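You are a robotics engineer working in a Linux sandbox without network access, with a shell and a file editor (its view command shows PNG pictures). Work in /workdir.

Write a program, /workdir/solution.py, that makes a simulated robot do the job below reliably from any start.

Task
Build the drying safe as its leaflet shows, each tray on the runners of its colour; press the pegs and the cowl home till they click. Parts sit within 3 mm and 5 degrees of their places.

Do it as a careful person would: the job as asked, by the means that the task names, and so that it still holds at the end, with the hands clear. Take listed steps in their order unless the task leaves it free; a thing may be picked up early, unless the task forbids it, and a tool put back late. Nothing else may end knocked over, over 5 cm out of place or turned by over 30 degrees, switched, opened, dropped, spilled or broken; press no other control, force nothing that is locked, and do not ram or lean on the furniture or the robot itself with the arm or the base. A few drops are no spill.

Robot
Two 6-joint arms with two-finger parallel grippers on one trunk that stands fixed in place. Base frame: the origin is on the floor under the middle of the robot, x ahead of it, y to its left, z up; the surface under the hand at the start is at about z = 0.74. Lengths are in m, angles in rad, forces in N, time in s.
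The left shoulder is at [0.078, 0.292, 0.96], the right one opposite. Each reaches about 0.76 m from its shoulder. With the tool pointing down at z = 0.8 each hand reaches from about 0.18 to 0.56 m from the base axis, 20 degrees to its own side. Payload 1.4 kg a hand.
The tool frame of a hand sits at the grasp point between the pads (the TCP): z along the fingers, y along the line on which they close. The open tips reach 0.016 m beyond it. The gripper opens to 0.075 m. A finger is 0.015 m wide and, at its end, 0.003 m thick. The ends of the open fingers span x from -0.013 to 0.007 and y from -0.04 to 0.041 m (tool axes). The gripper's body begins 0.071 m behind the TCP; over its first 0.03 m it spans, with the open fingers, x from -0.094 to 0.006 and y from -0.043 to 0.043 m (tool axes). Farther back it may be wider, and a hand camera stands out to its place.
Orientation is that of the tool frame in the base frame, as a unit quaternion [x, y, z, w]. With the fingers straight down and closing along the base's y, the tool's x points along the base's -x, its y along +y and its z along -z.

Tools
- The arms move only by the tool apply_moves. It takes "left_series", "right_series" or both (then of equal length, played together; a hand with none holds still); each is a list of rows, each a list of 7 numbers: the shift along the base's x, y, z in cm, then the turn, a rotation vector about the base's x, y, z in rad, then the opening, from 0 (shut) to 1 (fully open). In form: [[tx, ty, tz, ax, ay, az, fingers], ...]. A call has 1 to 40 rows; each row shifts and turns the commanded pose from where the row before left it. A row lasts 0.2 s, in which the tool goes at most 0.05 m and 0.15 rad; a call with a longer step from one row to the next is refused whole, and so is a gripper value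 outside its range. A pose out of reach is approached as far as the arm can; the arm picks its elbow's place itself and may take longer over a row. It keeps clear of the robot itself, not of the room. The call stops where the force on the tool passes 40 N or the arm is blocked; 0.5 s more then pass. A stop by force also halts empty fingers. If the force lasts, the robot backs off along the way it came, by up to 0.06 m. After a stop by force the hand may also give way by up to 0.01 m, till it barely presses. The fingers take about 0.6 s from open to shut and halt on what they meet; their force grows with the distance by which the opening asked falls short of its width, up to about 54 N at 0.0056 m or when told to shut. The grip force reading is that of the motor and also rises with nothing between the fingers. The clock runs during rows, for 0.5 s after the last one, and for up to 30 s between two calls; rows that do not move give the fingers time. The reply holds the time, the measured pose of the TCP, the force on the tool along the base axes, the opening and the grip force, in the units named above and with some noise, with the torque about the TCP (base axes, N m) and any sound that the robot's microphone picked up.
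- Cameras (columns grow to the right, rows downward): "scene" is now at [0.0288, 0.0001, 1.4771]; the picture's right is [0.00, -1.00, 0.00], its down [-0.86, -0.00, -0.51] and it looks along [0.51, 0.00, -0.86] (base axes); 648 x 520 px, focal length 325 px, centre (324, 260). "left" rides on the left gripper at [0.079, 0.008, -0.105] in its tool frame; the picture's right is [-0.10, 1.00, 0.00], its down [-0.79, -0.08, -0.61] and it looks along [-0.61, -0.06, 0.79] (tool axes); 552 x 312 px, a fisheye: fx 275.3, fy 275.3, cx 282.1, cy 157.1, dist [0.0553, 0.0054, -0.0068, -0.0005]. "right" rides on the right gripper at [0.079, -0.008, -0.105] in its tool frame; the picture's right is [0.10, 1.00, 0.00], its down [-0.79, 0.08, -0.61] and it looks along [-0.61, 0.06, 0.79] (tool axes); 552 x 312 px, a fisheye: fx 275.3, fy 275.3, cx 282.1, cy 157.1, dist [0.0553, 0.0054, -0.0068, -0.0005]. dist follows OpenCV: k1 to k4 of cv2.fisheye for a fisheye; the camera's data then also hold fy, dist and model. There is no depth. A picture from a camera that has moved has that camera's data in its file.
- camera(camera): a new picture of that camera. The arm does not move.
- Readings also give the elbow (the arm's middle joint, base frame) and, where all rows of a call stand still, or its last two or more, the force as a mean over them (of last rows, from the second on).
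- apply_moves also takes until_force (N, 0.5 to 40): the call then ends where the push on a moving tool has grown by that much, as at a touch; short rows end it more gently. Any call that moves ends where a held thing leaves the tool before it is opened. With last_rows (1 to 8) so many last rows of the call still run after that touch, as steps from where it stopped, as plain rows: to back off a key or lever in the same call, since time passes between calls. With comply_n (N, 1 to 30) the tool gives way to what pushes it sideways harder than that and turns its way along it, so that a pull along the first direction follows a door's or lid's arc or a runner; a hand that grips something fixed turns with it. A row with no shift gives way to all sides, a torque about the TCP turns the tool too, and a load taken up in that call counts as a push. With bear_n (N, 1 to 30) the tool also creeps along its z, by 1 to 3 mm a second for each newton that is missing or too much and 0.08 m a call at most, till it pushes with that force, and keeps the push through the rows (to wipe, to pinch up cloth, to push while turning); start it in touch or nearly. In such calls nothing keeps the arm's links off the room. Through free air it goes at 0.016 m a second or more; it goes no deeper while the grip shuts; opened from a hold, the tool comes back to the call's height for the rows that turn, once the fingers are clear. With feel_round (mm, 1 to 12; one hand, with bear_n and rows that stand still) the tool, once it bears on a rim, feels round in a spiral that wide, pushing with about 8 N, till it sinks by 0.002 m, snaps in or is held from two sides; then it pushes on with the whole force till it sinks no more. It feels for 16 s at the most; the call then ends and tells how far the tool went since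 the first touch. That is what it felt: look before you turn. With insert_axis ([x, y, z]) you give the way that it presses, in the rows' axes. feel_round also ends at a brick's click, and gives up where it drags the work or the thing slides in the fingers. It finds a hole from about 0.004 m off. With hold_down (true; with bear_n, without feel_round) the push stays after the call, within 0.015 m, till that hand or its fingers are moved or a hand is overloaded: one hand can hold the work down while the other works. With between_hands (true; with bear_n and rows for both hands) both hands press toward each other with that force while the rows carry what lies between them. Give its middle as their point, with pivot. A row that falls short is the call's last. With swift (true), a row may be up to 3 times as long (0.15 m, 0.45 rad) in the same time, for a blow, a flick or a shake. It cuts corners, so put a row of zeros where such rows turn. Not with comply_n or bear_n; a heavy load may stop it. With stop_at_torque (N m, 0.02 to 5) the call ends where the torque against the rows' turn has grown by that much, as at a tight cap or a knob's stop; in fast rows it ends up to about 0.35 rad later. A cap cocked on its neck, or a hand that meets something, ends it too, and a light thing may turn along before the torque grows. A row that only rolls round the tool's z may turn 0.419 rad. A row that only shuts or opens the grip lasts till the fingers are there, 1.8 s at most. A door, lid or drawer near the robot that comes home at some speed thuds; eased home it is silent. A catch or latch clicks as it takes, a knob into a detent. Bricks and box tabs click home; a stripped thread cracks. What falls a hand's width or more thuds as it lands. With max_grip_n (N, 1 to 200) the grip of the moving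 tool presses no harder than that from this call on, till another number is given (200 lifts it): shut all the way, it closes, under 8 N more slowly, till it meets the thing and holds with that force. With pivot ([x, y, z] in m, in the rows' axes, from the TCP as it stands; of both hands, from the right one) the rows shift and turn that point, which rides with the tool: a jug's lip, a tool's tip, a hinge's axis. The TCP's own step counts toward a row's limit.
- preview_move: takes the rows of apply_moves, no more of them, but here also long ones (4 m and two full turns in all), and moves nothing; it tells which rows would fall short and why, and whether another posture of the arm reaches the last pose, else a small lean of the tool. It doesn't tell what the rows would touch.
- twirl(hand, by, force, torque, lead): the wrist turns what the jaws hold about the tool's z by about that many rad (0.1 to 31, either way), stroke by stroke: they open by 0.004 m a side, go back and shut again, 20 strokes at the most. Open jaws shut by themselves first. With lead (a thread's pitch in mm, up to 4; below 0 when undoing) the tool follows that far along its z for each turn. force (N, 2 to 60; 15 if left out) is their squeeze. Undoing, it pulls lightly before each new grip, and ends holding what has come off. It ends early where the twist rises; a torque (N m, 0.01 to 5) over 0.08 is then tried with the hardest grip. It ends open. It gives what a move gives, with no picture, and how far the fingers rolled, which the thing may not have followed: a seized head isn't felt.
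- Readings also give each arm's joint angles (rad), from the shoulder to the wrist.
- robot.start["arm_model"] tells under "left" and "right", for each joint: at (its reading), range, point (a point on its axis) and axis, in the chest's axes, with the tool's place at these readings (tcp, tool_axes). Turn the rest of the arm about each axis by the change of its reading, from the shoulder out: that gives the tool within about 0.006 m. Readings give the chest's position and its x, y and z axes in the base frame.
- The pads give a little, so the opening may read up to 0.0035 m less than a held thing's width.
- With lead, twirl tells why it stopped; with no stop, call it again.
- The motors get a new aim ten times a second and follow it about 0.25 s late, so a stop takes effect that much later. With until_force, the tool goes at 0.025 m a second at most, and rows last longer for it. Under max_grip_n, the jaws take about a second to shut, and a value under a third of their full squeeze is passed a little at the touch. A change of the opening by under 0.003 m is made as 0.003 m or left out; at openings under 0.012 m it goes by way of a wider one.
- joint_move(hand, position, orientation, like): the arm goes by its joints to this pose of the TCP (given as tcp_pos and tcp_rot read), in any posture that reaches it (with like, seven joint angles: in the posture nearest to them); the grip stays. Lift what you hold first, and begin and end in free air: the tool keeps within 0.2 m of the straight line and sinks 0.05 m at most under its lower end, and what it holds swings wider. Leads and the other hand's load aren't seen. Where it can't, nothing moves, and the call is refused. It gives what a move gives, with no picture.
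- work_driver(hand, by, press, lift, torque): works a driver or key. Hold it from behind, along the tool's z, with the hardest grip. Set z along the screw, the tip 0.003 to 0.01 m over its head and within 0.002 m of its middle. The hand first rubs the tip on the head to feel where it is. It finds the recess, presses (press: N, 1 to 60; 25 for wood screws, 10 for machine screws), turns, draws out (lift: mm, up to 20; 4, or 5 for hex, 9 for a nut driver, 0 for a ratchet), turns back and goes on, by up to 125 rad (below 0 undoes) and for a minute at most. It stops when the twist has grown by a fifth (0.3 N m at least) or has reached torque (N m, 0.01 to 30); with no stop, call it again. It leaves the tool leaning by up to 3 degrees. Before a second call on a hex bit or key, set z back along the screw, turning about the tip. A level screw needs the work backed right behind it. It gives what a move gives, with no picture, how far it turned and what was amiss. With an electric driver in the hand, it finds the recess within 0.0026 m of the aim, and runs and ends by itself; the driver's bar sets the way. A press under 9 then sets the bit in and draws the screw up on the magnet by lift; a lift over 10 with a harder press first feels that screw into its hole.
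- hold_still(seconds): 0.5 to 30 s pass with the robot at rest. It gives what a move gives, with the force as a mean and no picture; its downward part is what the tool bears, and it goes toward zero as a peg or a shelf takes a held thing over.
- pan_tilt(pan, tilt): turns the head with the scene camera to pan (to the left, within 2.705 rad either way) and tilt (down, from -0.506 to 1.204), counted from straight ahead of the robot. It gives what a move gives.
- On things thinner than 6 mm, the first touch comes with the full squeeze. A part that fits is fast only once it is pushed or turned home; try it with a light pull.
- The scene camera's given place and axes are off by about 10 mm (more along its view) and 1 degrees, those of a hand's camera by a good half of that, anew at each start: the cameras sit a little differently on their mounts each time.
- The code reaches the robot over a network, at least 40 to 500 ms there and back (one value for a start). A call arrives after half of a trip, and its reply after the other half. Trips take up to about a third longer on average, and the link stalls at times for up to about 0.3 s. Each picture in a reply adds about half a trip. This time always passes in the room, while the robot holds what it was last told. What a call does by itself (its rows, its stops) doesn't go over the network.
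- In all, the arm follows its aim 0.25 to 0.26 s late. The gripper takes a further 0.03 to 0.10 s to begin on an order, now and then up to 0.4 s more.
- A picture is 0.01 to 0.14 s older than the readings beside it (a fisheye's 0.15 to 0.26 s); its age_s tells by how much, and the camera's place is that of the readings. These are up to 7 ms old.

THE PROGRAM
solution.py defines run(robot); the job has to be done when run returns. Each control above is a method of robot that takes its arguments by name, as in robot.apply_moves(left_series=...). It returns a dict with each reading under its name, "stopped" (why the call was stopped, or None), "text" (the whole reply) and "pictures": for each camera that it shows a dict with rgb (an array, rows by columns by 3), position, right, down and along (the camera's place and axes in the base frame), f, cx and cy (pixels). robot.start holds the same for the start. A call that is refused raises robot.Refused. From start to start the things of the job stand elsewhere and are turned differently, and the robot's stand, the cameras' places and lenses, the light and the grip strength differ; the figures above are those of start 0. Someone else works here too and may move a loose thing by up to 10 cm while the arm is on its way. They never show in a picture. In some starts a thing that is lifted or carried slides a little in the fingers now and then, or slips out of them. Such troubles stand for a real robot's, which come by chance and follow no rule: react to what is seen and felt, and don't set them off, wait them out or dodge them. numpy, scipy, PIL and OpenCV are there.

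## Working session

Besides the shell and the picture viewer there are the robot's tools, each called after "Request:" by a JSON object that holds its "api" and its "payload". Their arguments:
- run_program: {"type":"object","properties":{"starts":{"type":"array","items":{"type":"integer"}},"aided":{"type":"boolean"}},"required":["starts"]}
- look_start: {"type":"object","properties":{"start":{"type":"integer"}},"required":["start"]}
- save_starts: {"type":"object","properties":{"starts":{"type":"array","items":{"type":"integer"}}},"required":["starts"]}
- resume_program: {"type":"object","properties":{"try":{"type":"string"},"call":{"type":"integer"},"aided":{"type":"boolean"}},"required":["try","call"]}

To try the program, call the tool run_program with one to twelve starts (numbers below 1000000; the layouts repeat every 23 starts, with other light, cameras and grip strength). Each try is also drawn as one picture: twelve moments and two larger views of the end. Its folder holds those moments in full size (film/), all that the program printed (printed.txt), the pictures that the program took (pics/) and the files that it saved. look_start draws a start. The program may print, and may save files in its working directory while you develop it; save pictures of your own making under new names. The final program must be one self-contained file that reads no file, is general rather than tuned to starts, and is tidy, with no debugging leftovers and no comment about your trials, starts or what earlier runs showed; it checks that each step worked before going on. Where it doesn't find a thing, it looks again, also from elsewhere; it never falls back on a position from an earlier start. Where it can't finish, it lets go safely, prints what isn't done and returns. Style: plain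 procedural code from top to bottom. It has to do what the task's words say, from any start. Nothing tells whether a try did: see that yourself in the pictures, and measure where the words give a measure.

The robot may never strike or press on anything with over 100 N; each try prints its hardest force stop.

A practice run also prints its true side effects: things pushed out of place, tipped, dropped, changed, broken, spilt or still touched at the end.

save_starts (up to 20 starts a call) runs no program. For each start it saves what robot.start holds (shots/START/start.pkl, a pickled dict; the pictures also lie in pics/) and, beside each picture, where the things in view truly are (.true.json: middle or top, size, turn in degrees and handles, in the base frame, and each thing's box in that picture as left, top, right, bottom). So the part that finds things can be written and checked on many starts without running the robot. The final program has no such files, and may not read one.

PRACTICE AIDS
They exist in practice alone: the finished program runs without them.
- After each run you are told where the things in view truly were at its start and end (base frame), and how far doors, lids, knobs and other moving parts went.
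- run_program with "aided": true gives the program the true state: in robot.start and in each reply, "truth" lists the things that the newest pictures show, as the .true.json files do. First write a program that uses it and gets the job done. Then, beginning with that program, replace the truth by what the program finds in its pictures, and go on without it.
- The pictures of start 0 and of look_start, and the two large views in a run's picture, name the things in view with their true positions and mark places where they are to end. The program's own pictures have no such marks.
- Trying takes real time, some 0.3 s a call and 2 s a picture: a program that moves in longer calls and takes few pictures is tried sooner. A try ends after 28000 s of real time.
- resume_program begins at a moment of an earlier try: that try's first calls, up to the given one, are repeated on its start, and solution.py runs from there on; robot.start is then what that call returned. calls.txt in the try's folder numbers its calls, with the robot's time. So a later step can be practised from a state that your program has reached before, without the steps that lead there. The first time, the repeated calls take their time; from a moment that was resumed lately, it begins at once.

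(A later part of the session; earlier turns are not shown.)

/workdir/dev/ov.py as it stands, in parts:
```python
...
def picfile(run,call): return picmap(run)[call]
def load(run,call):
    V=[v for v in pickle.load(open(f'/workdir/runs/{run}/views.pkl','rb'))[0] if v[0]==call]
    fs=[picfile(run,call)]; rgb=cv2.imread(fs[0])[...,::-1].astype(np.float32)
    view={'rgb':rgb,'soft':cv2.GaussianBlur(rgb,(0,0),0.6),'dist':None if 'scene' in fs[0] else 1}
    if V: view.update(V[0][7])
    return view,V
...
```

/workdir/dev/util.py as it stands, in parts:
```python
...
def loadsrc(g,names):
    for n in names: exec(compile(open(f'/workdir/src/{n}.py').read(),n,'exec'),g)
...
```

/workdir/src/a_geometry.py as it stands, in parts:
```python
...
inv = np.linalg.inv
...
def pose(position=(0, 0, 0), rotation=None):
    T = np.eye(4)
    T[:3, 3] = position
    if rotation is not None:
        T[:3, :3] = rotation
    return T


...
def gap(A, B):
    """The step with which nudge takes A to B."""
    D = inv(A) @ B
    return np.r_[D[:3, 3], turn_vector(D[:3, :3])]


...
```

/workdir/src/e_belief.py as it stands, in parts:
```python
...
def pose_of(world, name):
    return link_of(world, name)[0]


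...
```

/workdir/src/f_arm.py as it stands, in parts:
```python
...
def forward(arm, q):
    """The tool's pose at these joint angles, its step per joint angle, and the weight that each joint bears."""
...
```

```bash
cd /workdir; cat src/h_job.py; cat dev/hooks.py dev/build.py dev/lg.sh dev/ov.py
```

```text
# ---------------------------------------------------------------- picking parts up

# For each kind of part: the TCP's places on it (mm), the hand's yaws and pitches (degrees), all in order of preference,
# the width that the fingers meet and the width to which they open (mm).
GRIPS = {
    "tray": {"points": [(-8, 0, 25), (-25, 0, 25)], "yaws": [0], "pitches": [32, 40, 25, 48, 56], "width": 12, "open": 28},
    "screen": {"points": [(-8, 0, 96), (-25, 0, 96)], "yaws": [0], "pitches": [35, 42, 50, 60, 70, 75, 80], "width": 6, "open": 22},
    "roof": {"points": [(-7, 0, 27.5)], "yaws": [15, 30, 0, 45, -15], "pitches": [30, 38, 22, 46], "width": 36, "open": 62},
    "peg": {"points": [(-9, 0, 38.5)], "yaws": [0, 20, -20, 40, -40], "pitches": [42, 48, 35, 55], "width": 16, "open": 34},
    "cowl": {"points": [(-6, 0, 25)], "yaws": [0, 20, -20, 40, -40], "pitches": [42, 48, 35, 55], "width": 42, "open": 64},
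}
SYMMETRY = {"tray": 180, "screen": 180, "roof": 90, "peg": 0, "cowl": 0}


def plan_grip(world, hand, name, seat, entry):
    """The tool's pose in a part's axes, and the part's turn on its seat, with which a hand can both take and fit it."""
    kind = world["things"][name]["kind"]
    grips, frame = GRIPS[kind], pose_of(world, "frame")
    T = pose_of(world, name)
    wish = yaw_of(frame) if kind == "roof" else bearing(world, hand, T[:3, 3]) * DEG
    rebase(world, name, chain(linked(world, name), fixed(world, inv(T) @ facing(T, wish, SYMMETRY[kind]))))
    options = sorted((i + j + 1.5 * k, pitch, yaw, point) for i, pitch in enumerate(grips["pitches"])
                     for j, yaw in enumerate(grips["yaws"]) for k, point in enumerate(grips["points"]))
    for _, pitch, yaw, point in options:
        grip = flat(0, 0, 0, yaw * DEG) @ tool_pose(np.array(point) * MM, 0, pitch)
        spin = flat(0, 0, 0, 0 if SYMMETRY[kind] else (0.6 * bearing(world, hand, carry(frame @ seat, (0, 0, 0))) - yaw) * DEG)
        take = pose_of(world, name) @ grip
        needed = [frame @ entry @ spin @ grip, frame @ seat @ spin @ grip, take, raised(take, 0.05)]
        if all(joints_for(world, hand, T, margin=0.08) is not None for T in needed) and \
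                clearance(world, hand, take, grips["open"] * MM, [name, world["things"][name]["parent"]]) > 0.002:
            return grip, spin
    return None


def holds(world, hand, name):
    width = GRIPS[world["things"][name]["kind"]]["width"] * MM
    return width - 4.5 * MM < world["arms"][hand]["opening"] < width + 2.5 * MM


def sight(world, hand, name):
    """Measures a part that waits to be picked up, together with its holder."""
    view, holder = snap(world, hand), world["things"][name]["parent"]
    return see_again(world, view, holder or name) and (holder is None or see(world, view, name, least=0.3) or True)


def take(world, hand, name, grip):
    """Closes in on a part, looking before every step, grips and lifts it. Tells whether the hand then holds it."""
    kind = world["things"][name]["kind"]
    set_grip(world, hand, GRIPS[kind]["open"] * MM)
    target = pose_of(world, name) @ grip
    if not travel(world, hand, raised(target, 0.045)):
        return False
    for height, allowed in ((0.022, 0.02), (0, 0.004), (None, 0.003)):
        if not sight(world, hand, name):
            break
        planned, target = target, pose_of(world, name) @ grip
        off = gap(planned, target)
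        if norm(off[:3]) + 0.04 * norm(off[3:]) > allowed:
            break
        if height is None:
            arrive(world, hand, target, 1.2 * MM)
            return lift(world, hand, name)
        if not arrive(world, hand, raised(target, height), 2 * MM if height else 1.2 * MM):
            break
    line(world, hand, [raised(pose_of(world, hand), 0.03)])
    return False


def lift(world, hand, name):
    kind = world["things"][name]["kind"]
    set_grip(world, hand, 0)
    if not holds(world, hand, name):
        set_grip(world, hand, GRIPS[kind]["open"] * MM)
        line(world, hand, [raised(pose_of(world, hand), 0.04)])
        return False
    held = inv(pose_of(world, hand)) @ pose_of(world, name)
    held = shifted(held, (0, -carry(held, (0, 0, GRIPS[kind]["points"][0][2] * MM))[1], 0))
    to_part = adjoint(inv(held))
    put(world, name, hand, held, to_part @ spread([1.2, 0.5, 1.2], [1, 1.5, 1]) @ to_part.T)
    loosen(world, hand + " wander", WANDER)
    line(world, hand, [raised(pose_of(world, hand), 0.04)], 0.008, free=False)
    return holds(world, hand, name) and see(world, snap(world, hand), name, least=0.3)


def pick(world, name, seat, entry):
    """Picks a part up. Returns the hand that holds it and the part's turn on its seat, or None."""
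    for _ in range(5):
        holder = world["things"][name]["parent"] if name in world["things"] else None
        if not find(world, holder or name):
            return None
        hand = hand_for(world, holder or name)
        plan = plan_grip(world, hand, name, seat, entry)
        if plan and take(world, hand, name, plan[0]):
            return hand, plan[1]
        if world["things"][name]["parent"] == hand:
            return (hand, plan[1]) if holds(world, hand, name) else None
    return None


# ---------------------------------------------------------------- fitting parts

# For each kind of part: points on it (mm), each with how near to its aim it has to be along the part's x, y and z.
GAUGES = {
    "tray": [((58, 54, 0), (3, 0.5, 1.2)), ((58, -54, 0), (3, 0.5, 1.2)), ((-58, 0, 0), (3, 1.2, 2.5))],
    "screen": [((59, 0, 0), (0.6, 0.3, 1)), ((-59, 0, 0), (0.6, 0.3, 1)), ((0, 0, 99), (1.2, 1.2, 2))],
    "roof": [((-67, 67, 0), (0.6, 0.6, 1.5)), ((67, -67, 0), (0.6, 0.6, 1.5)), ((67, 67, 0), (1, 1, 1.5))],
    "peg": [((0, 0, 0), (0.5, 0.5, 1)), ((0, 0, 36), (1, 1, 1))],
    "cowl": [((0, 0, 0), (0.4, 0.4, 1)), ((0, 0, 30), (0.8, 0.8, 1))],
}


def other(hand):
    return "left" if hand == "right" else "right"


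def in_frame(world, name):
    return relative(world, name, "frame")[0]


def tool_for(world, name, local):
    """Where the tool has to be for the part in it to have this pose in the frame's axes."""
    return pose_of(world, "frame") @ local @ inv(world["values"][name])


def misfit(world, name, local):
    """How far a part is from a pose in the frame's axes, as a multiple of what is allowed."""
    off = inv(local) @ in_frame(world, name)
    return max((np.abs(carry(off, np.array(point) * MM) - np.array(point) * MM) / MM / allowed).max()
               for point, allowed in GAUGES[world["things"][name]["kind"]])


def observe(world, name, cameras):
    """Measures a part and the safe in the same pictures. Tells whether the part showed."""
    seen = False
    for camera in cameras:
        view = snap(world, camera)
        see(world, view, "frame", least=0.35)
        if world["things"]["roof"]["parent"] == "frame" and name != "roof":
            see(world, view, "roof")
        seen |= see(world, view, name, least=0.35)
    return seen


def align(world, hand, name, local, cameras):
    """Brings a held part to a pose in the frame's axes by looking and correcting in turn."""
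    for _ in range(5):
        for _ in range(4):
            if misfit(world, name, local) < 0.8:
                break
            line(world, hand, [tool_for(world, name, local)], 0.008)
        if not holds(world, hand, name):
            return False
        if observe(world, name, cameras) and misfit(world, name, local) < 1:
            return True
    return misfit(world, name, local) < 3


def advance(world, hand, name, local, stride):
    """Moves a held part straight to a pose in the frame's axes. Returns by how much it stayed behind."""
    way = unit(local[:3, 3] - in_frame(world, name)[:3, 3])
    line(world, hand, [tool_for(world, name, local)], stride, free=False)
    return (local[:3, 3] - in_frame(world, name)[:3, 3]) @ way


def let_go(world, hand, name, seat):
    """Opens the fingers a little and takes them up and away from a part that now rests in the safe."""
    kind = world["things"][name]["kind"]
    set_grip(world, hand, (GRIPS[kind]["width"] + 7) * MM)
    put(world, name, "frame", seat, spread(1, 0.7))
    line(world, hand, [raised(pose_of(world, hand), 0.035)])


def fit_tray(world, name):
    seat = flat(0.5 * MM, 0, RUNNERS[name] * MM)
    nose = flat(58 * MM, 0, 0)
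    entry = shifted(seat, (-79 * MM, 0, 3.5 * MM)) @ pose(rotation=turn((0, 2.5 * DEG, 0))) @ inv(nose)
    picked = pick(world, name, seat, entry)
    if not picked:
        return False
    hand = picked[0]
    before = shifted(entry, (-0.02, 0, 0.004))
    travel(world, hand, tool_for(world, name, raised(before, 0.02)))
    for _ in range(4):
        observe(world, name, [hand])
        line(world, hand, [tool_for(world, name, before)])
        observe(world, name, [hand])
        align(world, hand, name, entry, [hand])
        if advance(world, hand, name, shifted(entry, (0.012, 0, 0)), 0.004) > 0.004:
            continue
        if advance(world, hand, name, shifted(entry, (0.035, 0, 0)), 0.006) > 0.006:
            continue
        for x in (-0.06, -0.012, 0):
            observe(world, name, [hand])
            advance(world, hand, name, shifted(seat, (x, 0, 1.5 * MM)), 0.008)
        observe(world, name, [hand])
        advance(world, hand, name, seat, 0.004)
        let_go(world, hand, name, seat)
        return observe(world, name, [hand])
    return False


def stand_by(world, hand, point, yaw):
    """Puts a hand where its camera sees the other hand's work."""
    set_grip(world, hand, FULL_OPENING)
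    return watch(world, hand, carry(pose_of(world, "frame"), point), yaw, 0.24, 22)


def fit_screen(world, side):
    x, y, yaw = {"left": (0, 1, 0), "right": (0, -1, 0), "back": (1, 0, 90), "front": (-1, 0, 90)}[side]
    seat = flat(x * GROOVE * MM, y * GROOVE * MM, BASE_TOP * MM, yaw * DEG)
    entry = raised(seat, (POST_TOP - BASE_TOP + 3) * MM)
    name = max(children(world, "stand"), key=lambda screen: pose_of(world, screen)[1, 3])
    picked = pick(world, name, seat, raised(entry, 0.015))
    if not picked:
        return False
    hand = picked[0]
    travel(world, hand, tool_for(world, name, raised(entry, 0.015)))
    for way in (-70, -25) if yaw == 0 else (-25, -70):
        stand_by(world, other(hand), carry(entry, (0, 0, 0)), way)
        observe(world, name, [other(hand), hand])
    for _ in range(6):
        align(world, hand, name, entry, [other(hand), hand])
        if advance(world, hand, name, raised(entry, -0.009), 0.002) > 0.003:
            observe(world, name, [other(hand), hand])
            continue
        observe(world, name, [other(hand), hand])
        advance(world, hand, name, raised(seat, 0.05), 0.008)
        advance(world, hand, name, raised(seat, 0.022 if side == "back" else 0.003), 0.008)
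        let_go(world, hand, name, seat)
        return observe(world, name, [other(hand)])
    return False


def fit_roof(world):
    seat = flat(0, 0, POST_TOP * MM)
    entry = raised(seat, 0.015)
    picked = pick(world, "roof", seat, raised(entry, 0.015))
    if not picked:
        return False
    hand = picked[0]
    travel(world, hand, tool_for(world, "roof", raised(entry, 0.015)))
    for way in (-70, -25):
        watch(world, other(hand), carry(pose_of(world, "frame"), (0, 0, 0.11)), way, 0.28, 22)
        observe(world, "roof", [other(hand), hand])
    for _ in range(6):
        align(world, hand, "roof", entry, [other(hand), hand])
        if advance(world, hand, "roof", raised(seat, -0.001), 0.002) > 0.004:
            observe(world, "roof", [other(hand), hand])
            continue
        let_go(world, hand, "roof", seat)
        return observe(world, "roof", [other(hand)])
    return False


def set_up(robot):
    world = {"robot": robot, "slots": {}, "values": {}, "cov": np.zeros((0, 0)), "things": {}, "arms": {}, "clicks": 0, "done": []}
    for hand in HANDS:
        set_up_arm(world, robot.start, hand)
    believe(world, "scene", pose(), spread([8, 8, 15], 0.8))
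    take_reply(world, robot.pan_tilt(pan=0.0, tilt=0.98))
    return world


def survey(world):
    """Finds the frame, notes where the parts lie, and calibrates both arms and their cameras on the frame."""
    for view in overviews(world):
        places = spot(world, view, "frame")
        if places and places[0][0] > 0.55:
            break
    else:
        return False
    put(world, "frame", None, places[0][1], SPOTTED)
    see(world, view, "frame", least=0.3)
    for name in ("roof", "flower tray", "leaf tray", "root tray", "stand", "block", "cowl"):
        for score, T in spot(world, view, name)[:1]:
            if score > 0.5:
                enter(world, name, T)
    for hand in HANDS:
        point, good = carry(pose_of(world, "frame"), (0, 0, 0.05)), 0
        calibrate_mount(world, hand)
        for yaw, distance, slope in ((25, 0.33, 40), (0, 0.27, 25), (55, 0.27, 30), (15, 0.28, 45), (40, 0.36, 25)):
            if good < 3 and watch(world, hand, point, -HANDS[hand] * yaw, distance, slope):
                calibrate_mount(world, hand)
                good += see(world, snap(world, hand), "frame")
        park(world, hand)
        if good == 0:
            return False
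    return True


STEPS = [("survey", survey), *[(name, functools.partial(fit_tray, name=name)) for name in RUNNERS],
         *[(side + " screen", functools.partial(fit_screen, side=side)) for side in ("left", "right", "back", "front")],
         ("roof", fit_roof)]


def build(world):
    for title, step in STEPS[len(world["done"]):]:
        if not step(world):
            print("Not done:", title)
            return
        world["done"].append(title)
        if title == "flower tray":
            park(world, "left")


def run(robot):
    build(set_up(robot))


# ======== development hooks ========
import pickle, time, os
np.set_printoptions(precision=1, suppress=True, linewidth=200)
DEV = {"calls": 0, "log": open("log.txt", "w"), "views": [], "t0": time.time(), "clock": 0, "truth": None, "moves": [], "depth": 0}
def L(*a): print(f"[{DEV['calls']}|{DEV['clock']:.0f}]", "  " * DEV["depth"], *a, file=DEV["log"], flush=True)
def mmdeg(s): return (np.asarray(s) * np.r_[[1e3] * 3, [1 / DEG] * 3]).round(1)
class Spy:
    def __init__(s, r): s.r = r; s.start = r.start; s.Refused = r.Refused
    def __getattr__(s, n):
        f = getattr(s.r, n)
        def g(**k):
            DEV["calls"] += 1
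            try: r = f(**k)
            except Exception as e: L("REFUSED", n, e); raise
            DEV["clock"] = r.get("clock", DEV["clock"]); DEV["truth"] = r.get("truth") or DEV["truth"]
            if n != "camera":
                DEV["reply"] = r
                extra = [x for x in r["text"].split("\n") if not x.startswith(("left_", "right_", "chest", "head", "clock", "left joints", "right joints", "stops so far"))]
                if extra: L("TEXT", extra)
            return r
        return g
def wrap(name, after=None, before=None):
    f = globals()[name]
    def g(*a, **k):
        if before: before(*a, **k)
        DEV["depth"] += bool(before); r = f(*a, **k); DEV["depth"] -= bool(before)
        if after: after(r, *a, **k)
        return r
    globals()[name] = g
def _snap(r, world, camera): r["call"] = DEV["calls"]
def _measure(r, world, view, link, part, slack, others): DEV["m"] = (r, link[0], surprise(world, link, r[0], r[1]), part)
def _see(r, world, view, name, least=0):
    (step, noise, q), T, chi, part = DEV["m"]
    L("see", view["camera"][0], name, "OK" if r else "NO", f"q{q:.2f} chi{chi:.0f}", mmdeg(step), "sd", mmdeg(np.sqrt(np.diag(noise))).clip(0, 99))
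    DEV["views"].append((view["call"], view["camera"], name, T, nudge(T, step), q, r, {k: view[k] for k in ("f", "cx", "cy", "dist")}, children(world, name) if name in ("stand", "block") else None))
def _follow(r, world, hand, paths, stride, free=True, **k):
    arm = world["arms"][hand]; A, B = forward(arm, paths[-1][-1])[0], forward(arm, arm["q"])[0]; S = forward(arm, paths[0][0])[0]
    e = np.r_[B[:3, 3] - A[:3, 3], turn_vector(B[:3, :3] @ A[:3, :3].T)]
    L("move", hand[0], "" if r else "STOPPED", (A[:3, 3] * 1e3).round(), "by", (A[:3, 3] - S[:3, 3]) * 1e3, "err", mmdeg(e), "F", arm["force"], f"op{arm['opening']*1e3:.1f}")
    DEV["moves"].append((hand, paths[0][0], paths[-1][-1], arm["q"], arm["aim"], arm["lag"], free))
def _off(world, name, local): return mmdeg(gap(local, in_frame(world, name)))
wrap("snap", _snap); wrap("measure", _measure); wrap("see", _see); wrap("follow", _follow)
wrap("calibrate_mount", lambda r, world, hand: L("mount", hand, r, round(DEV["m"][0][2], 2), mmdeg(gap(MOUNTS[hand], world["values"][hand + " mount"]))))
wrap("plan_grip", lambda r, world, hand, name, *a, **k: L("plan", hand, name, r and ((r[0][:3, 3] * 1e3), "pitch", round(np.degrees(np.arccos(-r[0][2, 2]))), "yaw", round(np.degrees(np.arctan2(-r[0][0, 1], r[0][1, 1]))))))
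wrap("align", lambda r, world, hand, name, local, *a: L("=align", r, _off(world, name, local), round(misfit(world, name, local), 1)), lambda *a: L("align"))
wrap("advance", lambda r, world, hand, name, local, *a: L("=advance", round(r * 1e3, 1), _off(world, name, local)))
wrap("observe", lambda r, world, name, *a: L("=observe", r, name, mmdeg(gap(pose(), in_frame(world, name))), "sd", (np.sqrt(np.diag(doubt(world, relative(world, name, "frame")))) * np.r_[[1e3] * 3, [57] * 3]).round(2).tolist()))
wrap("spot", lambda r, world, view, name, *a: L("spot", view["camera"], name, [(round(s, 2), *(T[:2, 3] * 1e3).round().tolist(), round(yaw_of(T) / DEG)) for s, T in r]))
for _n in ("travel", "watch"): wrap(_n, lambda r, *a, _n=_n, **k: None if r else L(_n, "FAILED"))
for _n in ("find", "take", "lift", "let_go", "set_grip"): wrap(_n, lambda r, world, *a, _n=_n, **k: r is None or L("=" + _n, r), lambda world, *a, _n=_n, **k: L(_n, *[x for x in a if isinstance(x, (str, float, int))]))
def save(world, tag):
    pickle.dump(({k: v for k, v in world.items() if k != "robot"}, DEV["calls"]), open(f"ck_{tag}.pkl".replace(" ", "_"), "wb"))
def _step(title, f):
    def g(world):
        if title == STOP: return False
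        save(world, title); L("#### STEP", title, f"real {time.time() - DEV['t0']:.0f}s cpu {time.process_time():.0f}s"); return f(world)
    return g
STEPS = [(t, _step(t, f)) for t, f in STEPS]
def run(robot):
    spy = Spy(robot)
    try:
        if RESUME:
            world, DEV["calls"] = pickle.loads(RESUME); world["robot"] = spy
        else: world = set_up(spy)
        build(world)
        save(world, "end"); L("END", world["done"], f"real {time.time() - DEV['t0']:.0f}s cpu {time.process_time():.0f}s")
    finally:
        pickle.dump((DEV["views"], DEV["moves"]), open("views.pkl", "wb"))
"""build.py final | dev [stop=TITLE] [resume=runs/.../ck_x.pkl] [extra=file]"""
import sys,glob,pickle
o=dict(a.split('=',1) for a in sys.argv[2:])
s=''.join(open(f).read() for f in sorted(glob.glob('/workdir/src/*.py')))
if sys.argv[1]=='dev':
    r=open(o['resume'],'rb').read() if 'resume' in o else None
    if r: print('resume at call',pickle.loads(r)[1])
    s+=f"\nSTOP = {o.get('stop')!r}\nRESUME = {r!r}\n"
    if 'extra' in o: s+=open(o['extra']).read()
    s+=open('/workdir/dev/hooks.py').read()
compile(s,'solution.py','exec'); open('/workdir/solution.py','w').write(s)
#!/bin/bash
# lg.sh run from to [regex]   : log lines of calls from..to
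awk -v a=$2 -v b=$3 '{split(substr($1,2),p,"|"); if(p[1]>=a&&p[1]<=b) print}' /workdir/runs/$1/log.txt | grep -E "${4:-.}" | sed -E 's/ +/ /g; s/\[ /[/g; s/\. / /g; s/\.\]/]/g; s/\|[0-9]+\]/]/; s/ sd \[[^]]*\]$//' | cut -c1-150
"""ov.py cols size run:call[:name[:raw]] ... -> out/a.png ; fitted edges of all things seen in that picture, cropped to name"""
from util import *
G=globals(); loadsrc(G,['a_geometry','c_edges','d_parts'])
import functools
@functools.lru_cache(None)
def picmap(run):
    calls=[int(l.split()[0]) for l in open(f'/workdir/runs/{run}/calls.txt') if l.split()[-1]=='camera']
    fs=sorted(glob.glob(f'/workdir/runs/{run}/pics/*.png'),key=lambda f:int(os.path.basename(f).split('_')[0]))
    return dict(zip(calls[::-1],fs[::-1]))
def picfile(run,call): return picmap(run)[call]
def load(run,call):
    V=[v for v in pickle.load(open(f'/workdir/runs/{run}/views.pkl','rb'))[0] if v[0]==call]
    fs=[picfile(run,call)]; rgb=cv2.imread(fs[0])[...,::-1].astype(np.float32)
    view={'rgb':rgb,'soft':cv2.GaussianBlur(rgb,(0,0),0.6),'dist':None if 'scene' in fs[0] else 1}
    if V: view.update(V[0][7])
    return view,V
if __name__=='__main__':
    cols,size=int(sys.argv[1]),int(sys.argv[2]); ims=[]
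    for a in sys.argv[3:]:
        a=a.split(':'); view,V=load(a[0],int(a[1])); name=a[2] if len(a)>2 else None
        V=sorted(V,key=lambda v:not(name and name in v[2])); items=[(SHAPES[v[2].split()[-1]],v[4]) for v in V]
        if len(a)>3 and items:
            p=(project(view,carry(items[0][1],items[0][0]['points']))); lo=np.maximum(p.min(0)-15,0).astype(int); hi=(p.max(0)+15).astype(int)
            im=cv2.resize(view['rgb'][lo[1]:hi[1],lo[0]:hi[0]].astype(np.uint8),None,fx=4,fy=4,interpolation=cv2.INTER_CUBIC)[::-1,::-1]
        else: im=overlay(G,view,items,3,crop=1 if name else None)
        ims.append(im)
    sheet(ims,cols,'/workdir/out/a.png',(size,size if any(':'in a[a.index(':')+1:] for a in sys.argv[3:]) else size*0.6),[a[4:] for a in sys.argv[3:]])
```

```bash
cd /workdir; dev/lg.sh 010_start1 330 352; echo; grep STEP runs/010_start1/log.txt; grep STEP runs/010_start2/log.txt; ls runs/010_start1 runs/010_start1/film
```

```text
[330] move r [534 -351 865] by [2 -2.3 -20.2] err [1 -0.5 1.7 -0 -0.4 0 ] F [0.6 -0.1 -0.1] op21.8
[331] move r [534 -351 865] by [-0.9 0.6 -1.7] err [0.5 0.4 -0.2 -0.1 -0 0.1] F [-1.5 -0.2 -0.6] op21.8
[332] see r stand OK q0.58 chi7 [-0.2 0.9 -0.1 -0.1 0 0.2]
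[332] see r 4 screen OK q0.50 chi3 [-1.2 0.1 0.9 0.1 0.1 0.2]
[333] move r [534 -350 843] by [-0.6 0.7 -21.8] err [0.1 0.5 1.7 -0 -0.2 -0 ] F [0.6 -0.2 0.8] op21.8
[334] move r [534 -350 843] by [-0.1 -0.6 -1.7] err [-0.2 -0.5 0.8 -0.1 -0.1 -0 ] F [-0.8 -0.9 0 ] op21.8
[335] see r stand OK q0.58 chi0 [-0.2 -0 0.1 0.1 0.1 -0 ]
[335] see r 4 screen OK q0.49 chi1 [-0.5 -0.1 0.1 -0 0.2 -0 ]
[336] move r [534 -350 843] by [0.1 0.4 -0.7] err [-0.2 0.3 -0.7 -0.1 0 0.1] F [-1.3 0.2 0 ] op21.8
[336] lift right 4 screen
[336] set_grip right 0
[338] move r [533 -350 882] by [-0 0.1 40.1] err [-0.1 -0.2 -2.3 0.1 0.2 -0.1] F [-0.5 0.7 -0.2] op5.1
[339] see r 4 screen OK q0.53 chi0 [0.2 -0.1 0.1 -0.1 -0.2 0.4]
[339] =lift True
[339] =take True
[340] move r [460 -60 968] by [-73 290 87.8] err [-0.6 -1.1 -1.6 -0.4 0.5 -0.3] F [2.4 0 0.6] op5.1
[340] set_grip left 0.075
[340] travel FAILED
[340] travel FAILED
[340] travel FAILED
[340] travel FAILED
[340] travel FAILED
[340] travel FAILED
[340] travel FAILED
[340] travel FAILED
[340] travel FAILED
[340] travel FAILED
[340] travel FAILED
[340] travel FAILED
[340] travel FAILED
[340] travel FAILED
[340] travel FAILED
[340] travel FAILED
[340] travel FAILED
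[340] travel FAILED
[340] travel FAILED
[340] travel FAILED
[340] travel FAILED
[340] travel FAILED
[340] travel FAILED
[341] TEXT ['stopped in row 2 (left hand): the force on the tool passed its limit at 40 N (the readings are from after the stop); the commanded pose i
[341] move l STOPPED [426 44 921] by [-127.7 2.4 31.4] err [122.7 -1.5 -39 14.2 11.2 -10 ] F [5.3 -1 0.3] op74.5
[341] travel FAILED
[342] move l [423 60 948] by [-125.5 17.5 65.9] err [3.4 -1.9 3.2 0 -0.6 -0.2] F [3 -0.5 0.9] op74.5
[343] see l frame NO q0.17 chi17 [-2.1 -0.8 4.1 -0.3 -0.1 -0.4]
[343] see l 4 screen NO q0.20 chi15 [0.5 -3.4 0.7 -0.5 -2 0.2]
[344] see r frame OK q0.49 chi3 [-0.8 -0 1.3 -0.1 0.4 0.5]
[344] see r 4 screen OK q0.64 chi6 [0.8 -0.2 1.2 0 -0.8 -0.2]
[344] =observe True 4 screen [-67 -1.9 129.6 0.2 0.4 89.5]
[344] set_grip left 0.075
[345] move l [444 34 936] by [18 -24.7 -15.7] err [-4.5 2.2 -6.9 0.1 0.7 -0 ] F [-1.5 0.2 0 ] op74.5
[346] see l frame OK q0.56 chi10 [-2 -1.7 -0.6 0.2 -0 -0.1]
[346] see l 4 screen OK q0.55 chi24 [-2.4 -0.9 0.7 -0.3 1.7 -0.1]
[347] see r frame OK q0.55 chi4 [0.5 -0.7 0.3 -0.3 0.1 0.3]
[347] see r 4 screen OK q0.64 chi1 [0.9 0.1 0.4 0 -0.5 -0 ]
[347] =observe True 4 screen [-66.7 -2.8 129.9 -0.2 0.9 89.7]
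[347] align
[348] move r [460 -60 953] by [-0.1 1.8 -13.1] err [0.2 -1 -2.6 -0.5 0.5 -0.4] F [1.2 -0.1 0.1] op5.1
[349] move r [460 -60 953] by [-0.2 1 2.5] err [-0.2 -0.4 -2 -0.4 0.4 -0.1] F [-0.1 -0.9 0 ] op5.1
[350] move r [460 -60 953] by [0.2 0.4 2 ] err [1 -0.3 -1.5 0.1 0.2 -0.2] F [1.4 0.4 -0.4] op5.1
[351] move r [460 -60 953] by [-1 0.3 1.5] err [-0.1 0.2 -1.7 -0.1 0.2 -0 ] F [0.2 -0.3 -1.2] op5.1
[352] see l frame OK q0.56 chi3 [-0.1 0.6 0.1 0.1 -0 0.1]
[352] see l 4 screen OK q0.58 chi8 [-2.2 -0.6 -0.5 -0.2 -0 -0.4]

[1|1]  #### STEP survey real 0s cpu 1s
[26|41]  #### STEP root tray real 27s cpu 5s
[69|102]  #### STEP leaf tray real 75s cpu 10s
[106|159]  #### STEP flower tray real 122s cpu 15s
[141|213]  #### STEP left screen real 163s cpu 21s
[200|290]  #### STEP right screen real 233s cpu 28s
[255|357]  #### STEP back screen real 296s cpu 35s
[324|446]  #### STEP front screen real 372s cpu 44s
[385|536]  #### STEP roof real 451s cpu 60s
[1|1]  #### STEP survey real 0s cpu 1s
[26|45]  #### STEP root tray real 30s cpu 6s
[59|97]  #### STEP leaf tray real 69s cpu 10s
[110|176]  #### STEP flower tray real 131s cpu 16s
[152|244]  #### STEP left screen real 182s cpu 22s
[212|330]  #### STEP right screen real 252s cpu 28s
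[269|408]  #### STEP back screen real 318s cpu 35s
[327|493]  #### STEP front screen real 385s cpu 41s
[369|564]  #### STEP roof real 441s cpu 50s
runs/010_start1:
calls.txt
ck_back_screen.pkl
ck_end.pkl
ck_flower_tray.pkl
ck_front_screen.pkl
ck_leaf_tray.pkl
ck_left_screen.pkl
ck_right_screen.pkl
ck_roof.pkl
ck_root_tray.pkl
ck_survey.pkl
film
film.png
log.txt
pics
printed.txt
solution.py
views.pkl

runs/010_start1/film:
00_0s.png
01_20s.png
02_57s.png
03_87s.png
04_114s.png
05_145s.png
06_195s.png
07_245s.png
08_303s.png
09_374s.png
10_489s.png
11_592s.png
```

```bash
cd /workdir; dev/lg.sh 010_start1 270 329 | grep -v "travel FAILED" | head -120
```

```text
[270] move l [502 -30 943] by [47.2 19 16.6] err [0.2 -0.3 1.5 -0.1 -0.1 -0.1] F [-0.9 1.8 -1.1] op74.5
[271] see l frame OK q0.62 chi2 [-0.7 -0.9 -0.4 -0.1 0.1 -0.2]
[271] see l 3 screen OK q0.48 chi4 [-3.2 -1 -0.3 -0.4 -0 -0.4]
[272] see r frame OK q0.57 chi1 [-11.4 -5 -3.2 1.6 1.2 -7.5]
[272] see r 3 screen OK q0.71 chi7 [1.7 0.1 1.7 -0.2 1.3 -0.2]
[272] =observe True 3 screen [66.5 -4.6 130.4 -0.5 0.3 89.3]
[272] set_grip left 0.075
[273] move l [575 33 935] by [72.7 62.9 -8.9] err [2.5 -0.7 10.4 -0.3 -1.8 0.4] F [-4.4 1.2 -0.4] op74.5
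[274] see l frame NO q0.17 chi15 [6.2 -0.9 -0.9 -0.3 -0.7 0.1]
[274] see l 3 screen NO q0.19 chi26 [0.5 -4.7 1.2 0.4 -0.1 -0.5]
[275] see r frame OK q0.60 chi5 [-6.5 6 -3.3 2.1 0.3 -2.3]
[275] see r 3 screen OK q0.71 chi2 [-1 -0.2 0.2 -0.1 0.4 -0 ]
[275] =observe True 3 screen [67.7 -4.9 129.9 -0.9 0.2 89.2]
[275] align
[276] move r [593 -77 958] by [-0.5 3.7 -13.1] err [0.2 -0.4 -5.6 -0.3 0 -0.1] F [1 -0.4 0.8] op5.1
[277] move r [593 -77 958] by [-0.2 0.3 5.6] err [-0.3 -0.5 -0.7 -0.3 0.3 -0.1] F [-1.1 0.4 -0.9] op5.1
[278] move r [593 -77 958] by [0.4 0.4 0.7] err [-0.5 0.2 3.3 0.2 -0.1 0.1] F [-0.4 -0.7 -1.6] op5.1
[279] move r [593 -77 958] by [0.5 -0.2 -3.3] err [-0 0.1 1.2 0.1 -0.1 -0 ] F [0.9 -0.7 0 ] op5.1
[280] see l frame NO q0.32 chi39 [6.5 -4.2 3.9 -0.5 -0.1 0.5]
[280] see l 3 screen NO q0.33 chi50 [6.7 -3.4 -1.9 -0.5 0.5 -0.8]
[281] see r frame OK q0.60 chi1 [-2.2 2.2 -1.1 -0.3 0.7 0.5]
[281] see r 3 screen OK q0.63 chi30 [3.8 0.4 -0.1 0.4 -3.4 0 ]
[281] =observe True 3 screen [66 3.9 118.7 2.5 -2.3 89.9]
[282] see l frame NO q0.32 chi39 [6.6 -4.5 3.9 -0.5 -0.2 0.6]
[282] see l 3 screen NO q0.32 chi37 [-6.4 -4.3 -1.6 -0.8 3.8 0.4]
[283] see r frame OK q0.59 chi1 [-1.9 1.3 -0.6 -0.5 0.6 0.5]
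[283] see r 3 screen OK q0.63 chi35 [-4.6 -0.4 -1.4 -0.2 3.2 0.1]
[283] =observe True 3 screen [66.3 -0.3 117 -0.1 -0.1 90 ]
[283] =align True [-0.3 -0.2 0.1 -0.1 -0 0 ] 0.8
[284] move r [593 -77 950] by [0 0.4 -9.1] err [-0.4 0.7 5.7 0.2 -0.6 0.2] F [0 -0.3 -0.2] op5.1
[284] =advance 5.8 [1 -0.6 5.8 -0.6 -0.2 0.2]
[285] see l frame NO q0.31 chi40 [5.9 -2.7 4.7 -0.4 -0.3 0.8]
[285] see l 3 screen NO q0.34 chi16 [4.7 -2 -0.5 0.1 1 0.6]
[286] see r frame OK q0.60 chi1 [-1 1.1 -0.5 -0.3 0.5 0.9]
[286] see r 3 screen OK q0.66 chi12 [1.4 0.1 1 0.1 -1.3 -0 ]
[286] =observe True 3 screen [66.9 1.8 114.5 -0 -1 90.1]
[286] align
[287] move r [592 -77 958] by [0.1 -0.7 2.7] err [-0.2 0.5 0.5 0.1 -0.4 -0 ] F [-0.9 0.2 0.4] op5.1
[288] move r [592 -77 958] by [0.3 -0.6 -0.5] err [-0.1 0.6 0.9 0.1 -0.4 -0 ] F [-1.2 0 -0.3] op5.1
[289] move r [592 -77 958] by [0.2 -0.6 -0.9] err [0 0.1 1.4 0.1 -0.4 -0 ] F [-1.6 -0.3 -0.1] op5.1
[290] move r [592 -77 958] by [0 -0.1 -1.4] err [0 0.1 0.8 0.1 -0.1 -0.1] F [-1.2 0.5 0.2] op5.1
[291] see l frame NO q0.32 chi44 [5.8 -2.8 5.4 -0.7 -0.3 0.8]
[291] see l 3 screen OK q0.38 chi45 [8.9 -2.5 -1 -0.2 0.2 -0.5]
[292] see r frame OK q0.64 chi3 [-0.5 2.3 -0.9 -0 0.5 0.4]
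[292] see r 3 screen OK q0.64 chi44 [-11.1 0.1 2.3 -0 1.1 0.3]
[292] =observe True 3 screen [66.2 -0.9 119.1 -0.9 0.7 89.8]
[293] move r [593 -78 957] by [0.2 -0.9 -2.5] err [0.1 0.4 -2.2 -0.1 0.2 -0.2] F [2.1 0.4 -0.1] op5.1
[294] move r [593 -78 957] by [-0.1 -0.5 2.3] err [-0.3 0.6 -0 -0.1 0.2 0.1] F [-1.6 0.8 0.8] op5.1
[295] move r [593 -78 957] by [0.3 -0.7 0 ] err [0.1 0.2 -1.8 0.1 0.2 -0.1] F [-3.3 1.1 -1.3] op5.1
[296] move r [593 -78 957] by [-0 -0.3 1.8] err [-0.6 1.1 -1.4 0.1 0.1 0.1] F [-1.1 0.2 0.2] op5.1
[297] see l frame NO q0.23 chi34 [2.3 -1.2 2.1 0.3 -0 0.9]
[297] see l 3 screen OK q0.36 chi23 [7 -0.7 2.2 -0.4 -0 -0.5]
[298] see r frame OK q0.61 chi9 [0.9 1.8 -0.1 -0.5 0.2 0.7]
[298] see r 3 screen OK q0.67 chi7 [-3.8 -0.4 -1.5 0.1 -0.5 0.2]
[298] =observe True 3 screen [64.6 4.7 116.6 0.3 -0.1 89.8]
[299] move r [594 -81 956] by [1.5 -4.2 0.5] err [-1.1 1.9 3.2 0.4 -0.4 0.2] F [-0.3 0 -1.1] op5.1
[300] move r [594 -81 956] by [1 -1.9 -3.1] err [-0.4 0.7 -3.6 0.3 -0.3 0 ] F [1.1 -0.3 -1 ] op5.1
[301] move r [594 -81 956] by [0.4 -0.7 3.6] err [-0.5 0.3 -2.8 0.4 -0.1 -0.1] F [0.5 -0.3 0.2] op5.1
[302] move r [594 -81 956] by [0.5 -0.3 2.8] err [-0.8 0.8 -2.3 0.4 0.1 -0.1] F [0.4 0.1 -0.1] op5.1
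[303] see l frame NO q0.22 chi15 [1.6 -0.5 0.4 0.1 -0.6 0.8]
[303] see l 3 screen OK q0.42 chi48 [3 0.3 -4.5 -0.2 -0.2 0.1]
[304] see r frame OK q0.59 chi1 [-0.9 2.3 -1 0.3 0.7 1 ]
[304] see r 3 screen OK q0.67 chi41 [-4.1 -0.3 2.5 0.2 -1.1 0.1]
[304] =observe True 3 screen [65 0.9 113.5 1.1 -0.9 89.9]
[305] move r [594 -79 958] by [0.8 1.3 4 ] err [-0.6 -0.8 4.4 0.1 -0.2 -0.1] F [-5 0.1 -0.9] op5.1
[306] move r [594 -79 958] by [0.5 0.9 -4.4] err [-0.5 0.1 4.5 0.2 -0.5 -0 ] F [0.5 -0.5 -0.2] op5.1
[307] move r [594 -79 958] by [0.4 -0.1 -4.5] err [-0 0.3 -0.9 0.1 0.1 0 ] F [-3.3 0.1 -0.9] op5.1
[308] move r [594 -79 958] by [0 -0.3 0.9] err [0.4 -0.3 -0.3 0.1 -0 -0.1] F [-1.4 -0.3 0 ] op5.1
[309] see l frame NO q0.22 chi19 [1.7 -0.9 0.8 -0 -0.5 0.9]
[309] see l 3 screen NO q0.33 chi9 [1.2 -0.6 1.4 -0.1 -1.1 -0.4]
[310] see r frame OK q0.59 chi1 [-1.6 1.8 -0.6 -0.4 0.5 0.4]
[310] see r 3 screen OK q0.66 chi4 [-3.3 -0.4 0.3 -0.2 1.5 0.1]
[310] =observe True 3 screen [66.5 -1.8 116.9 -0.6 0.4 90 ]
[311] move r [594 -79 957] by [-0.2 0.7 -0.2] err [0.1 -0.7 -1.6 -0.3 0.1 -0.2] F [1.2 0.4 -0.6] op5.1
[312] move r [594 -79 957] by [-0.2 0.7 1.6] err [0.1 0.2 1.1 -0.2 -0.1 0 ] F [-0.5 0.1 0.4] op5.1
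[313] move r [594 -79 957] by [-0.1 -0.2 -1.1] err [0.3 -0.6 5.2 -0.1 -0.3 -0.1] F [-5.4 0.9 -1.3] op5.1
[314] move r [594 -79 957] by [-0.3 0.6 -5.2] err [-0.7 0.6 0.5 -0 0.2 0 ] F [-5.7 0.8 -1.7] op5.1
[315] see l frame NO q0.21 chi20 [2.1 -1.8 -0 0.1 -0.6 0.9]
[315] see l 3 screen OK q0.39 chi49 [5.6 0.8 -4.6 -0.2 0.7 0.1]
[316] see r frame OK q0.57 chi4 [-4.5 3.6 -1.9 -0.3 0.9 0.6]
[316] see r 3 screen OK q0.67 chi72 [-2.6 -0 3.7 0.3 -2.8 -0 ]
[316] =observe True 3 screen [64.4 3.5 117.1 1.7 -1.1 90 ]
[316] =align False [3.5 1.7 0.2 0.4 -1.8 -0 ] 5.8
[317] move r [594 -78 949] by [1.1 -0.3 -8.4] err [0.3 -0 -2.4 0.5 0.3 -0 ] F [-5.5 1 -0.6] op5.1
[317] =advance -1.7 [0.8 0.1 -2.2 0.3 -0.5 -0 ]
[318] see l frame NO q0.20 chi23 [-0.7 -0.5 1.8 -0.1 -0.1 0.4]
[318] see l 3 screen OK q0.38 chi27 [5.9 1.2 -0.4 -0.1 1.6 0.2]
[319] see r frame OK q0.61 chi2 [2.3 -1 1.3 -0.6 -0.9 0.4]
[319] see r 3 screen OK q0.68 chi25 [-8.1 -0.9 1 -0.4 0.8 -0.1]
[319] =observe True 3 screen [64.9 2.9 105.8 -0.3 1.2 90 ]
[320] move r [595 -83 904] by [0.6 -4.4 -43 ] err [-0.4 1.2 -1.6 0.3 0.2 0.2] F [-4.9 1.8 -0.5] op5.1
[320] =advance -1.3 [1.3 0.4 -1.4 0.1 -0.3 0.1]
[321] move r [595 -82 876] by [0.2 -0.7 -26.5] err [-0.3 1.2 0.9 0.5 0.4 0.2] F [-0.9 -0.1 0.6] op5.1
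[321] =advance 1.2 [1.9 0.9 1.1 0.3 -0.5 0.2]
[321] let_go right 3 screen
[321] set_grip right 0.013000000000000001
[323] move r [594 -81 911] by [-0.1 -0.1 35 ] err [-0.1 1.3 -2.9 0.3 0.2 0.2] F [1.1 -0.6 -0.6] op12.9
[324] see l frame NO q0.20 chi33 [0.3 0.1 -0.1 -0.6 0.3 0.9]
[324] see l 3 screen OK q0.45 chi3 [8.2 -0.5 0.7 -1.4 3.8 -2.4]
[324] =observe True 3 screen [65.5 -0.1 13.4 -0.7 -0.2 90 ]
[324] #### STEP front screen real 372s cpu 44s
[324] find stand
[325] move r [458 -288 882] by [-136.5 -208.1 -26 ] err [4.3 2.5 4.3 0.4 -0.2 0.3] F [-0.3 -0.7 0.5] op12.9
[326] see r stand OK q0.61 chi0 [-0.1 -0.6 -0.1 0 -0 -0.1]
[326] =find True
[326] plan right 4 screen (array([-8., 0., 96]), 'pitch', 35, 'yaw', 0)
[326] take right 4 screen
[326] set_grip right 0.022
[328] move r [534 -350 888] by [72.7 -65.2 4 ] err [-2.2 1.8 -2.9 0.5 0.2 -0.2] F [-1.9 0.3 -0.4] op21.8
[329] see r stand OK q0.54 chi1 [0.1 -0.7 -0.2 -0 -0.1 0.1]
[329] see r 4 screen OK q0.43 chi0 [-1.3 -0.1 0.4 -0 0.2 0 ]
```

View /workdir/runs/010_start1/film.png

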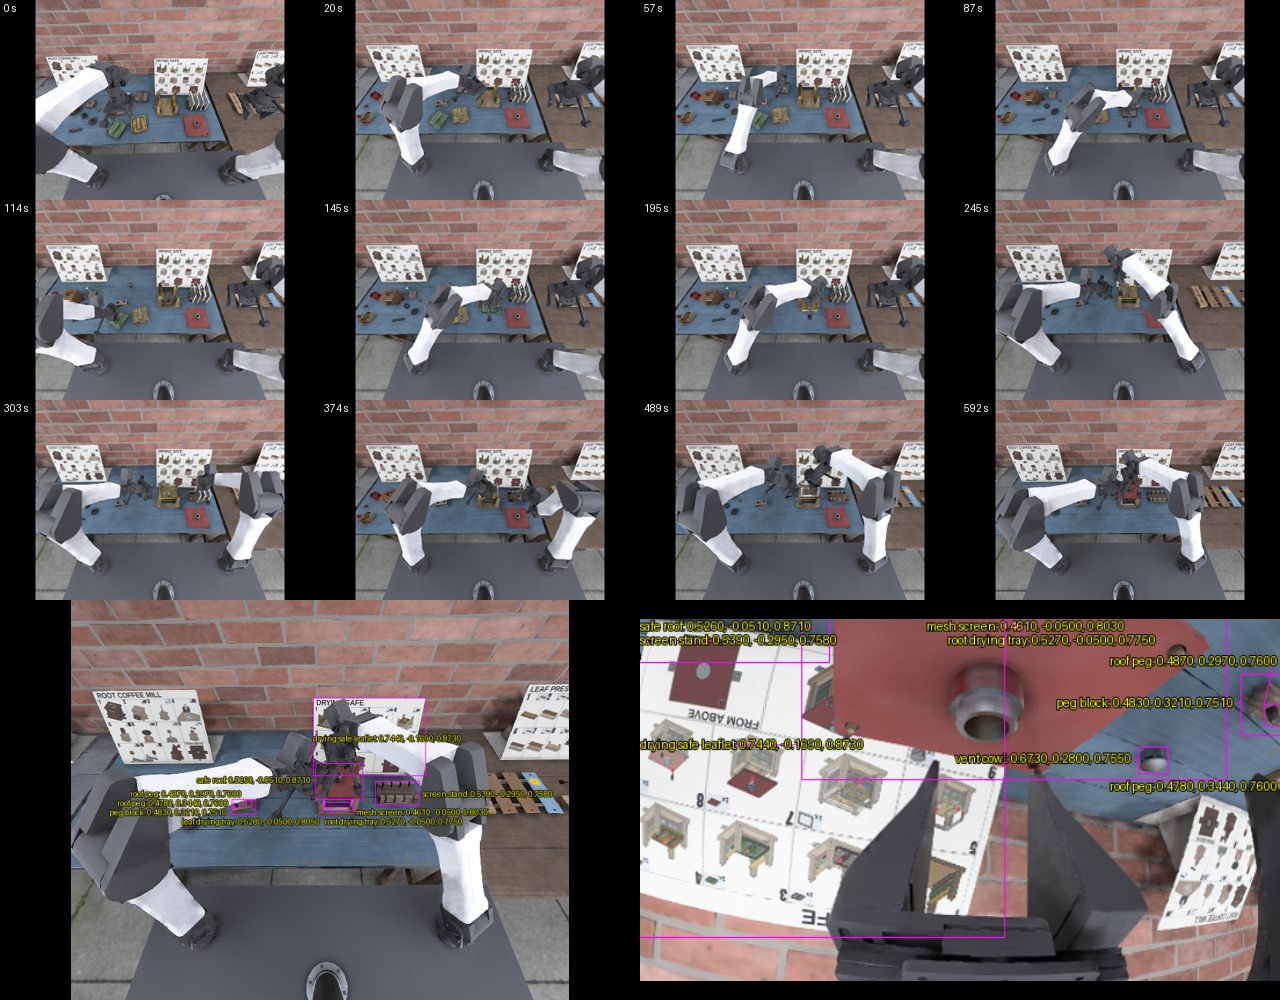

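```bash
cd /workdir/dev; export OMP_NUM_THREADS=1; python ov.py 2 560 010_start1:271 010_start1:274 010_start1:275 010_start1:324; sed -n 265,276p ../runs/010_start1/calls.txt; cat util.py
```

```text
265 372.8 s apply_moves
266 374.2 s apply_moves
267 376.8 s apply_moves
268 376.9 s camera
269 383.9 s apply_moves
270 386.5 s apply_moves
271 386.6 s camera
272 387.0 s camera
273 391.3 s apply_moves
274 391.3 s camera
275 391.7 s camera
276 393.7 s apply_moves
import pickle, glob, json, sys, os, time
import numpy as np, cv2
np.set_printoptions(precision=2,suppress=True,linewidth=170)
def loadsrc(g,names):
    for n in names: exec(compile(open(f'/workdir/src/{n}.py').read(),n,'exec'),g)
def oldlog(run):
    """views of early exploration logs with the readings before them"""
    L=pickle.load(open(f'/workdir/runs/{run}/log.pkl','rb')); out=[]; last=None
    for l in L:
        if l[0]=='go': last=l[-1]
        else: out.append((l[1],l[2]['pictures'][l[1]],last,l[2].get('truth')))
    return out
def overlay(G,view,items,scale=2,crop=None,rot=True):
    im=cv2.resize(view['rgb'].clip(0,255).astype(np.uint8),None,fx=scale,fy=scale,interpolation=cv2.INTER_CUBIC)
    cols=[(255,0,255),(0,255,255),(255,0,0),(0,255,0),(0,0,255),(255,128,0)]
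    allp=[]
    for k,(part,T) in enumerate(items):
        p,a=G['seen_edges'](view,part,T,[it for j,it in enumerate(items) if j!=k])
        if len(p)==0: continue
        px=(G['project'](view,G['carry'](T,p))+0.5)*scale-0.5; allp.append(px)
        for u,v in px: cv2.circle(im,(int(round(u*16)),int(round(v*16))),int(4*scale),cols[k%6],-1,cv2.LINE_AA,4)
    if crop and allp:
        allp=np.vstack(allp if crop=='all' else allp[:1]); lo=np.maximum(allp.min(0)-12*scale,0).astype(int); hi=(allp.max(0)+12*scale).astype(int); im=im[lo[1]:hi[1],lo[0]:hi[0]]
    if rot and view['dist'] is not None: im=im[::-1,::-1]
    return np.ascontiguousarray(im)
def sheet(ims,cols,out,size=None,labels=None):
    if size: ims=[cv2.resize(i,None,fx=min(size[0]/i.shape[1],size[1]/i.shape[0]),fy=min(size[0]/i.shape[1],size[1]/i.shape[0]),interpolation=cv2.INTER_AREA) for i in ims]
    w=max(i.shape[1] for i in ims);h=max(i.shape[0] for i in ims)
    W=np.zeros((h*((len(ims)+cols-1)//cols),w*cols,3),np.uint8)
    for k,i in enumerate(ims):
        if i.ndim==2: i=np.dstack([i]*3)
        W[(k//cols)*h:(k//cols)*h+i.shape[0],(k%cols)*w:(k%cols)*w+i.shape[1]]=i
        if labels: cv2.putText(W,str(labels[k]),((k%cols)*w+3,(k//cols)*h+14),0,0.5,(255,0,255),1)
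    cv2.imwrite(out,W[...,::-1])
```

View /workdir/out/a.png

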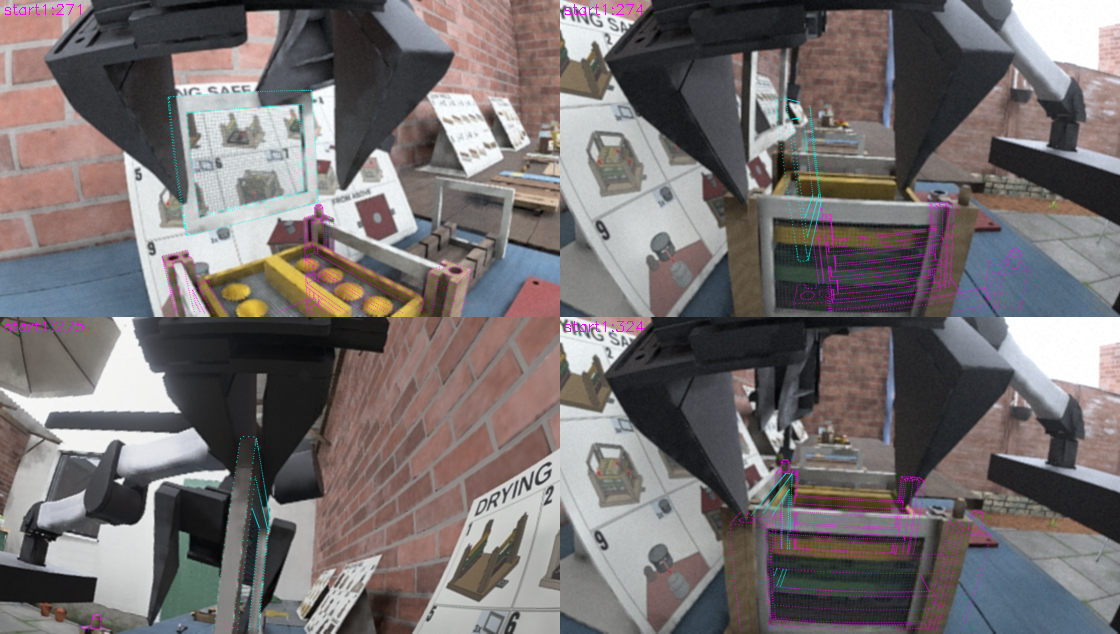

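```bash
cd /workdir/dev; export OMP_NUM_THREADS=1; cat > t12.py <<'E'
from ov import *
loadsrc(G,['e_belief','f_arm','g_seeing','h_job'])
run='010_start1'
V,M=pickle.load(open(f'/workdir/runs/{run}/views.pkl','rb'))
for c in (271,274,324):
    f=picfile(run,c); j=json.load(open(f[:-4]+'.json')); print(c,{k:j[k] for k in ('position','right','down','along')})
    for v in V:
        if v[0]==c and v[2]=='frame': 
            C=inv(v[3]); print(' cam in frame',C[:3,3]*1e3,C[:3,2])
w,_=pickle.load(open(f'/workdir/runs/{run}/ck_front_screen.pkl','rb'))
a=w['arms']['left']; print(a['q'],a['aim'],a['low'],a['high']); print(w['values']['left joints'],gap(pose(),w['values']['left wander']))
print(pose_of(w,'left'),pose_of(w,'frame'))
print(forward(a,a['q'])[0])
E
python t12.py
```

```text
271 {'position': [0.3871, 0.0333, 0.9545], 'right': [0.4808, 0.876, 0.0376], 'down': [0.0383, -0.0638, 0.9972], 'along': [0.876, -0.478, -0.0643]}
 cam in frame [-127.95   85.97  209.44] [ 0.86 -0.49 -0.15]
274 {'position': [0.5715, 0.163, 0.9638], 'right': [0.9875, 0.0226, 0.1557], 'down': [-0.1519, -0.1206, 0.981], 'along': [0.0409, -0.9925, -0.1156]}
 cam in frame [ 44.54 210.73 216.9 ] [ 0.02 -0.99 -0.14]
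324 {'position': [0.5513, 0.1715, 0.9155], 'right': [0.9998, 0.0188, -0.0063], 'down': [0.0096, -0.1781, 0.984], 'along': [0.0174, -0.9839, -0.1782]}
 cam in frame [ 19.82 213.94 172.85] [-0.   -0.98 -0.21]
[ 0.35  1.12  0.54  1.18  0.89 -1.  ] [ 0.34  1.16  0.32  1.22  0.89 -1.01] [-2.58 -1.54  0.03 -1.54  0.03 -2.06] [3.02 2.06 3.05 1.54 3.11 2.06]
[-0.01 -0.   -0.01  0.08 -0.01 -0.01  0.    0.   -0.    0.    0.03  0.  ] [-0.   -0.    0.   -0.    0.   -0.01]Traceback (most recent call last):
  File "/workdir/dev/t12.py", line 12, in <module>
    print(pose_of(w,'left'),pose_of(w,'frame'))
          ^^^^^^^
NameError: name 'pose_of' is not defined
```

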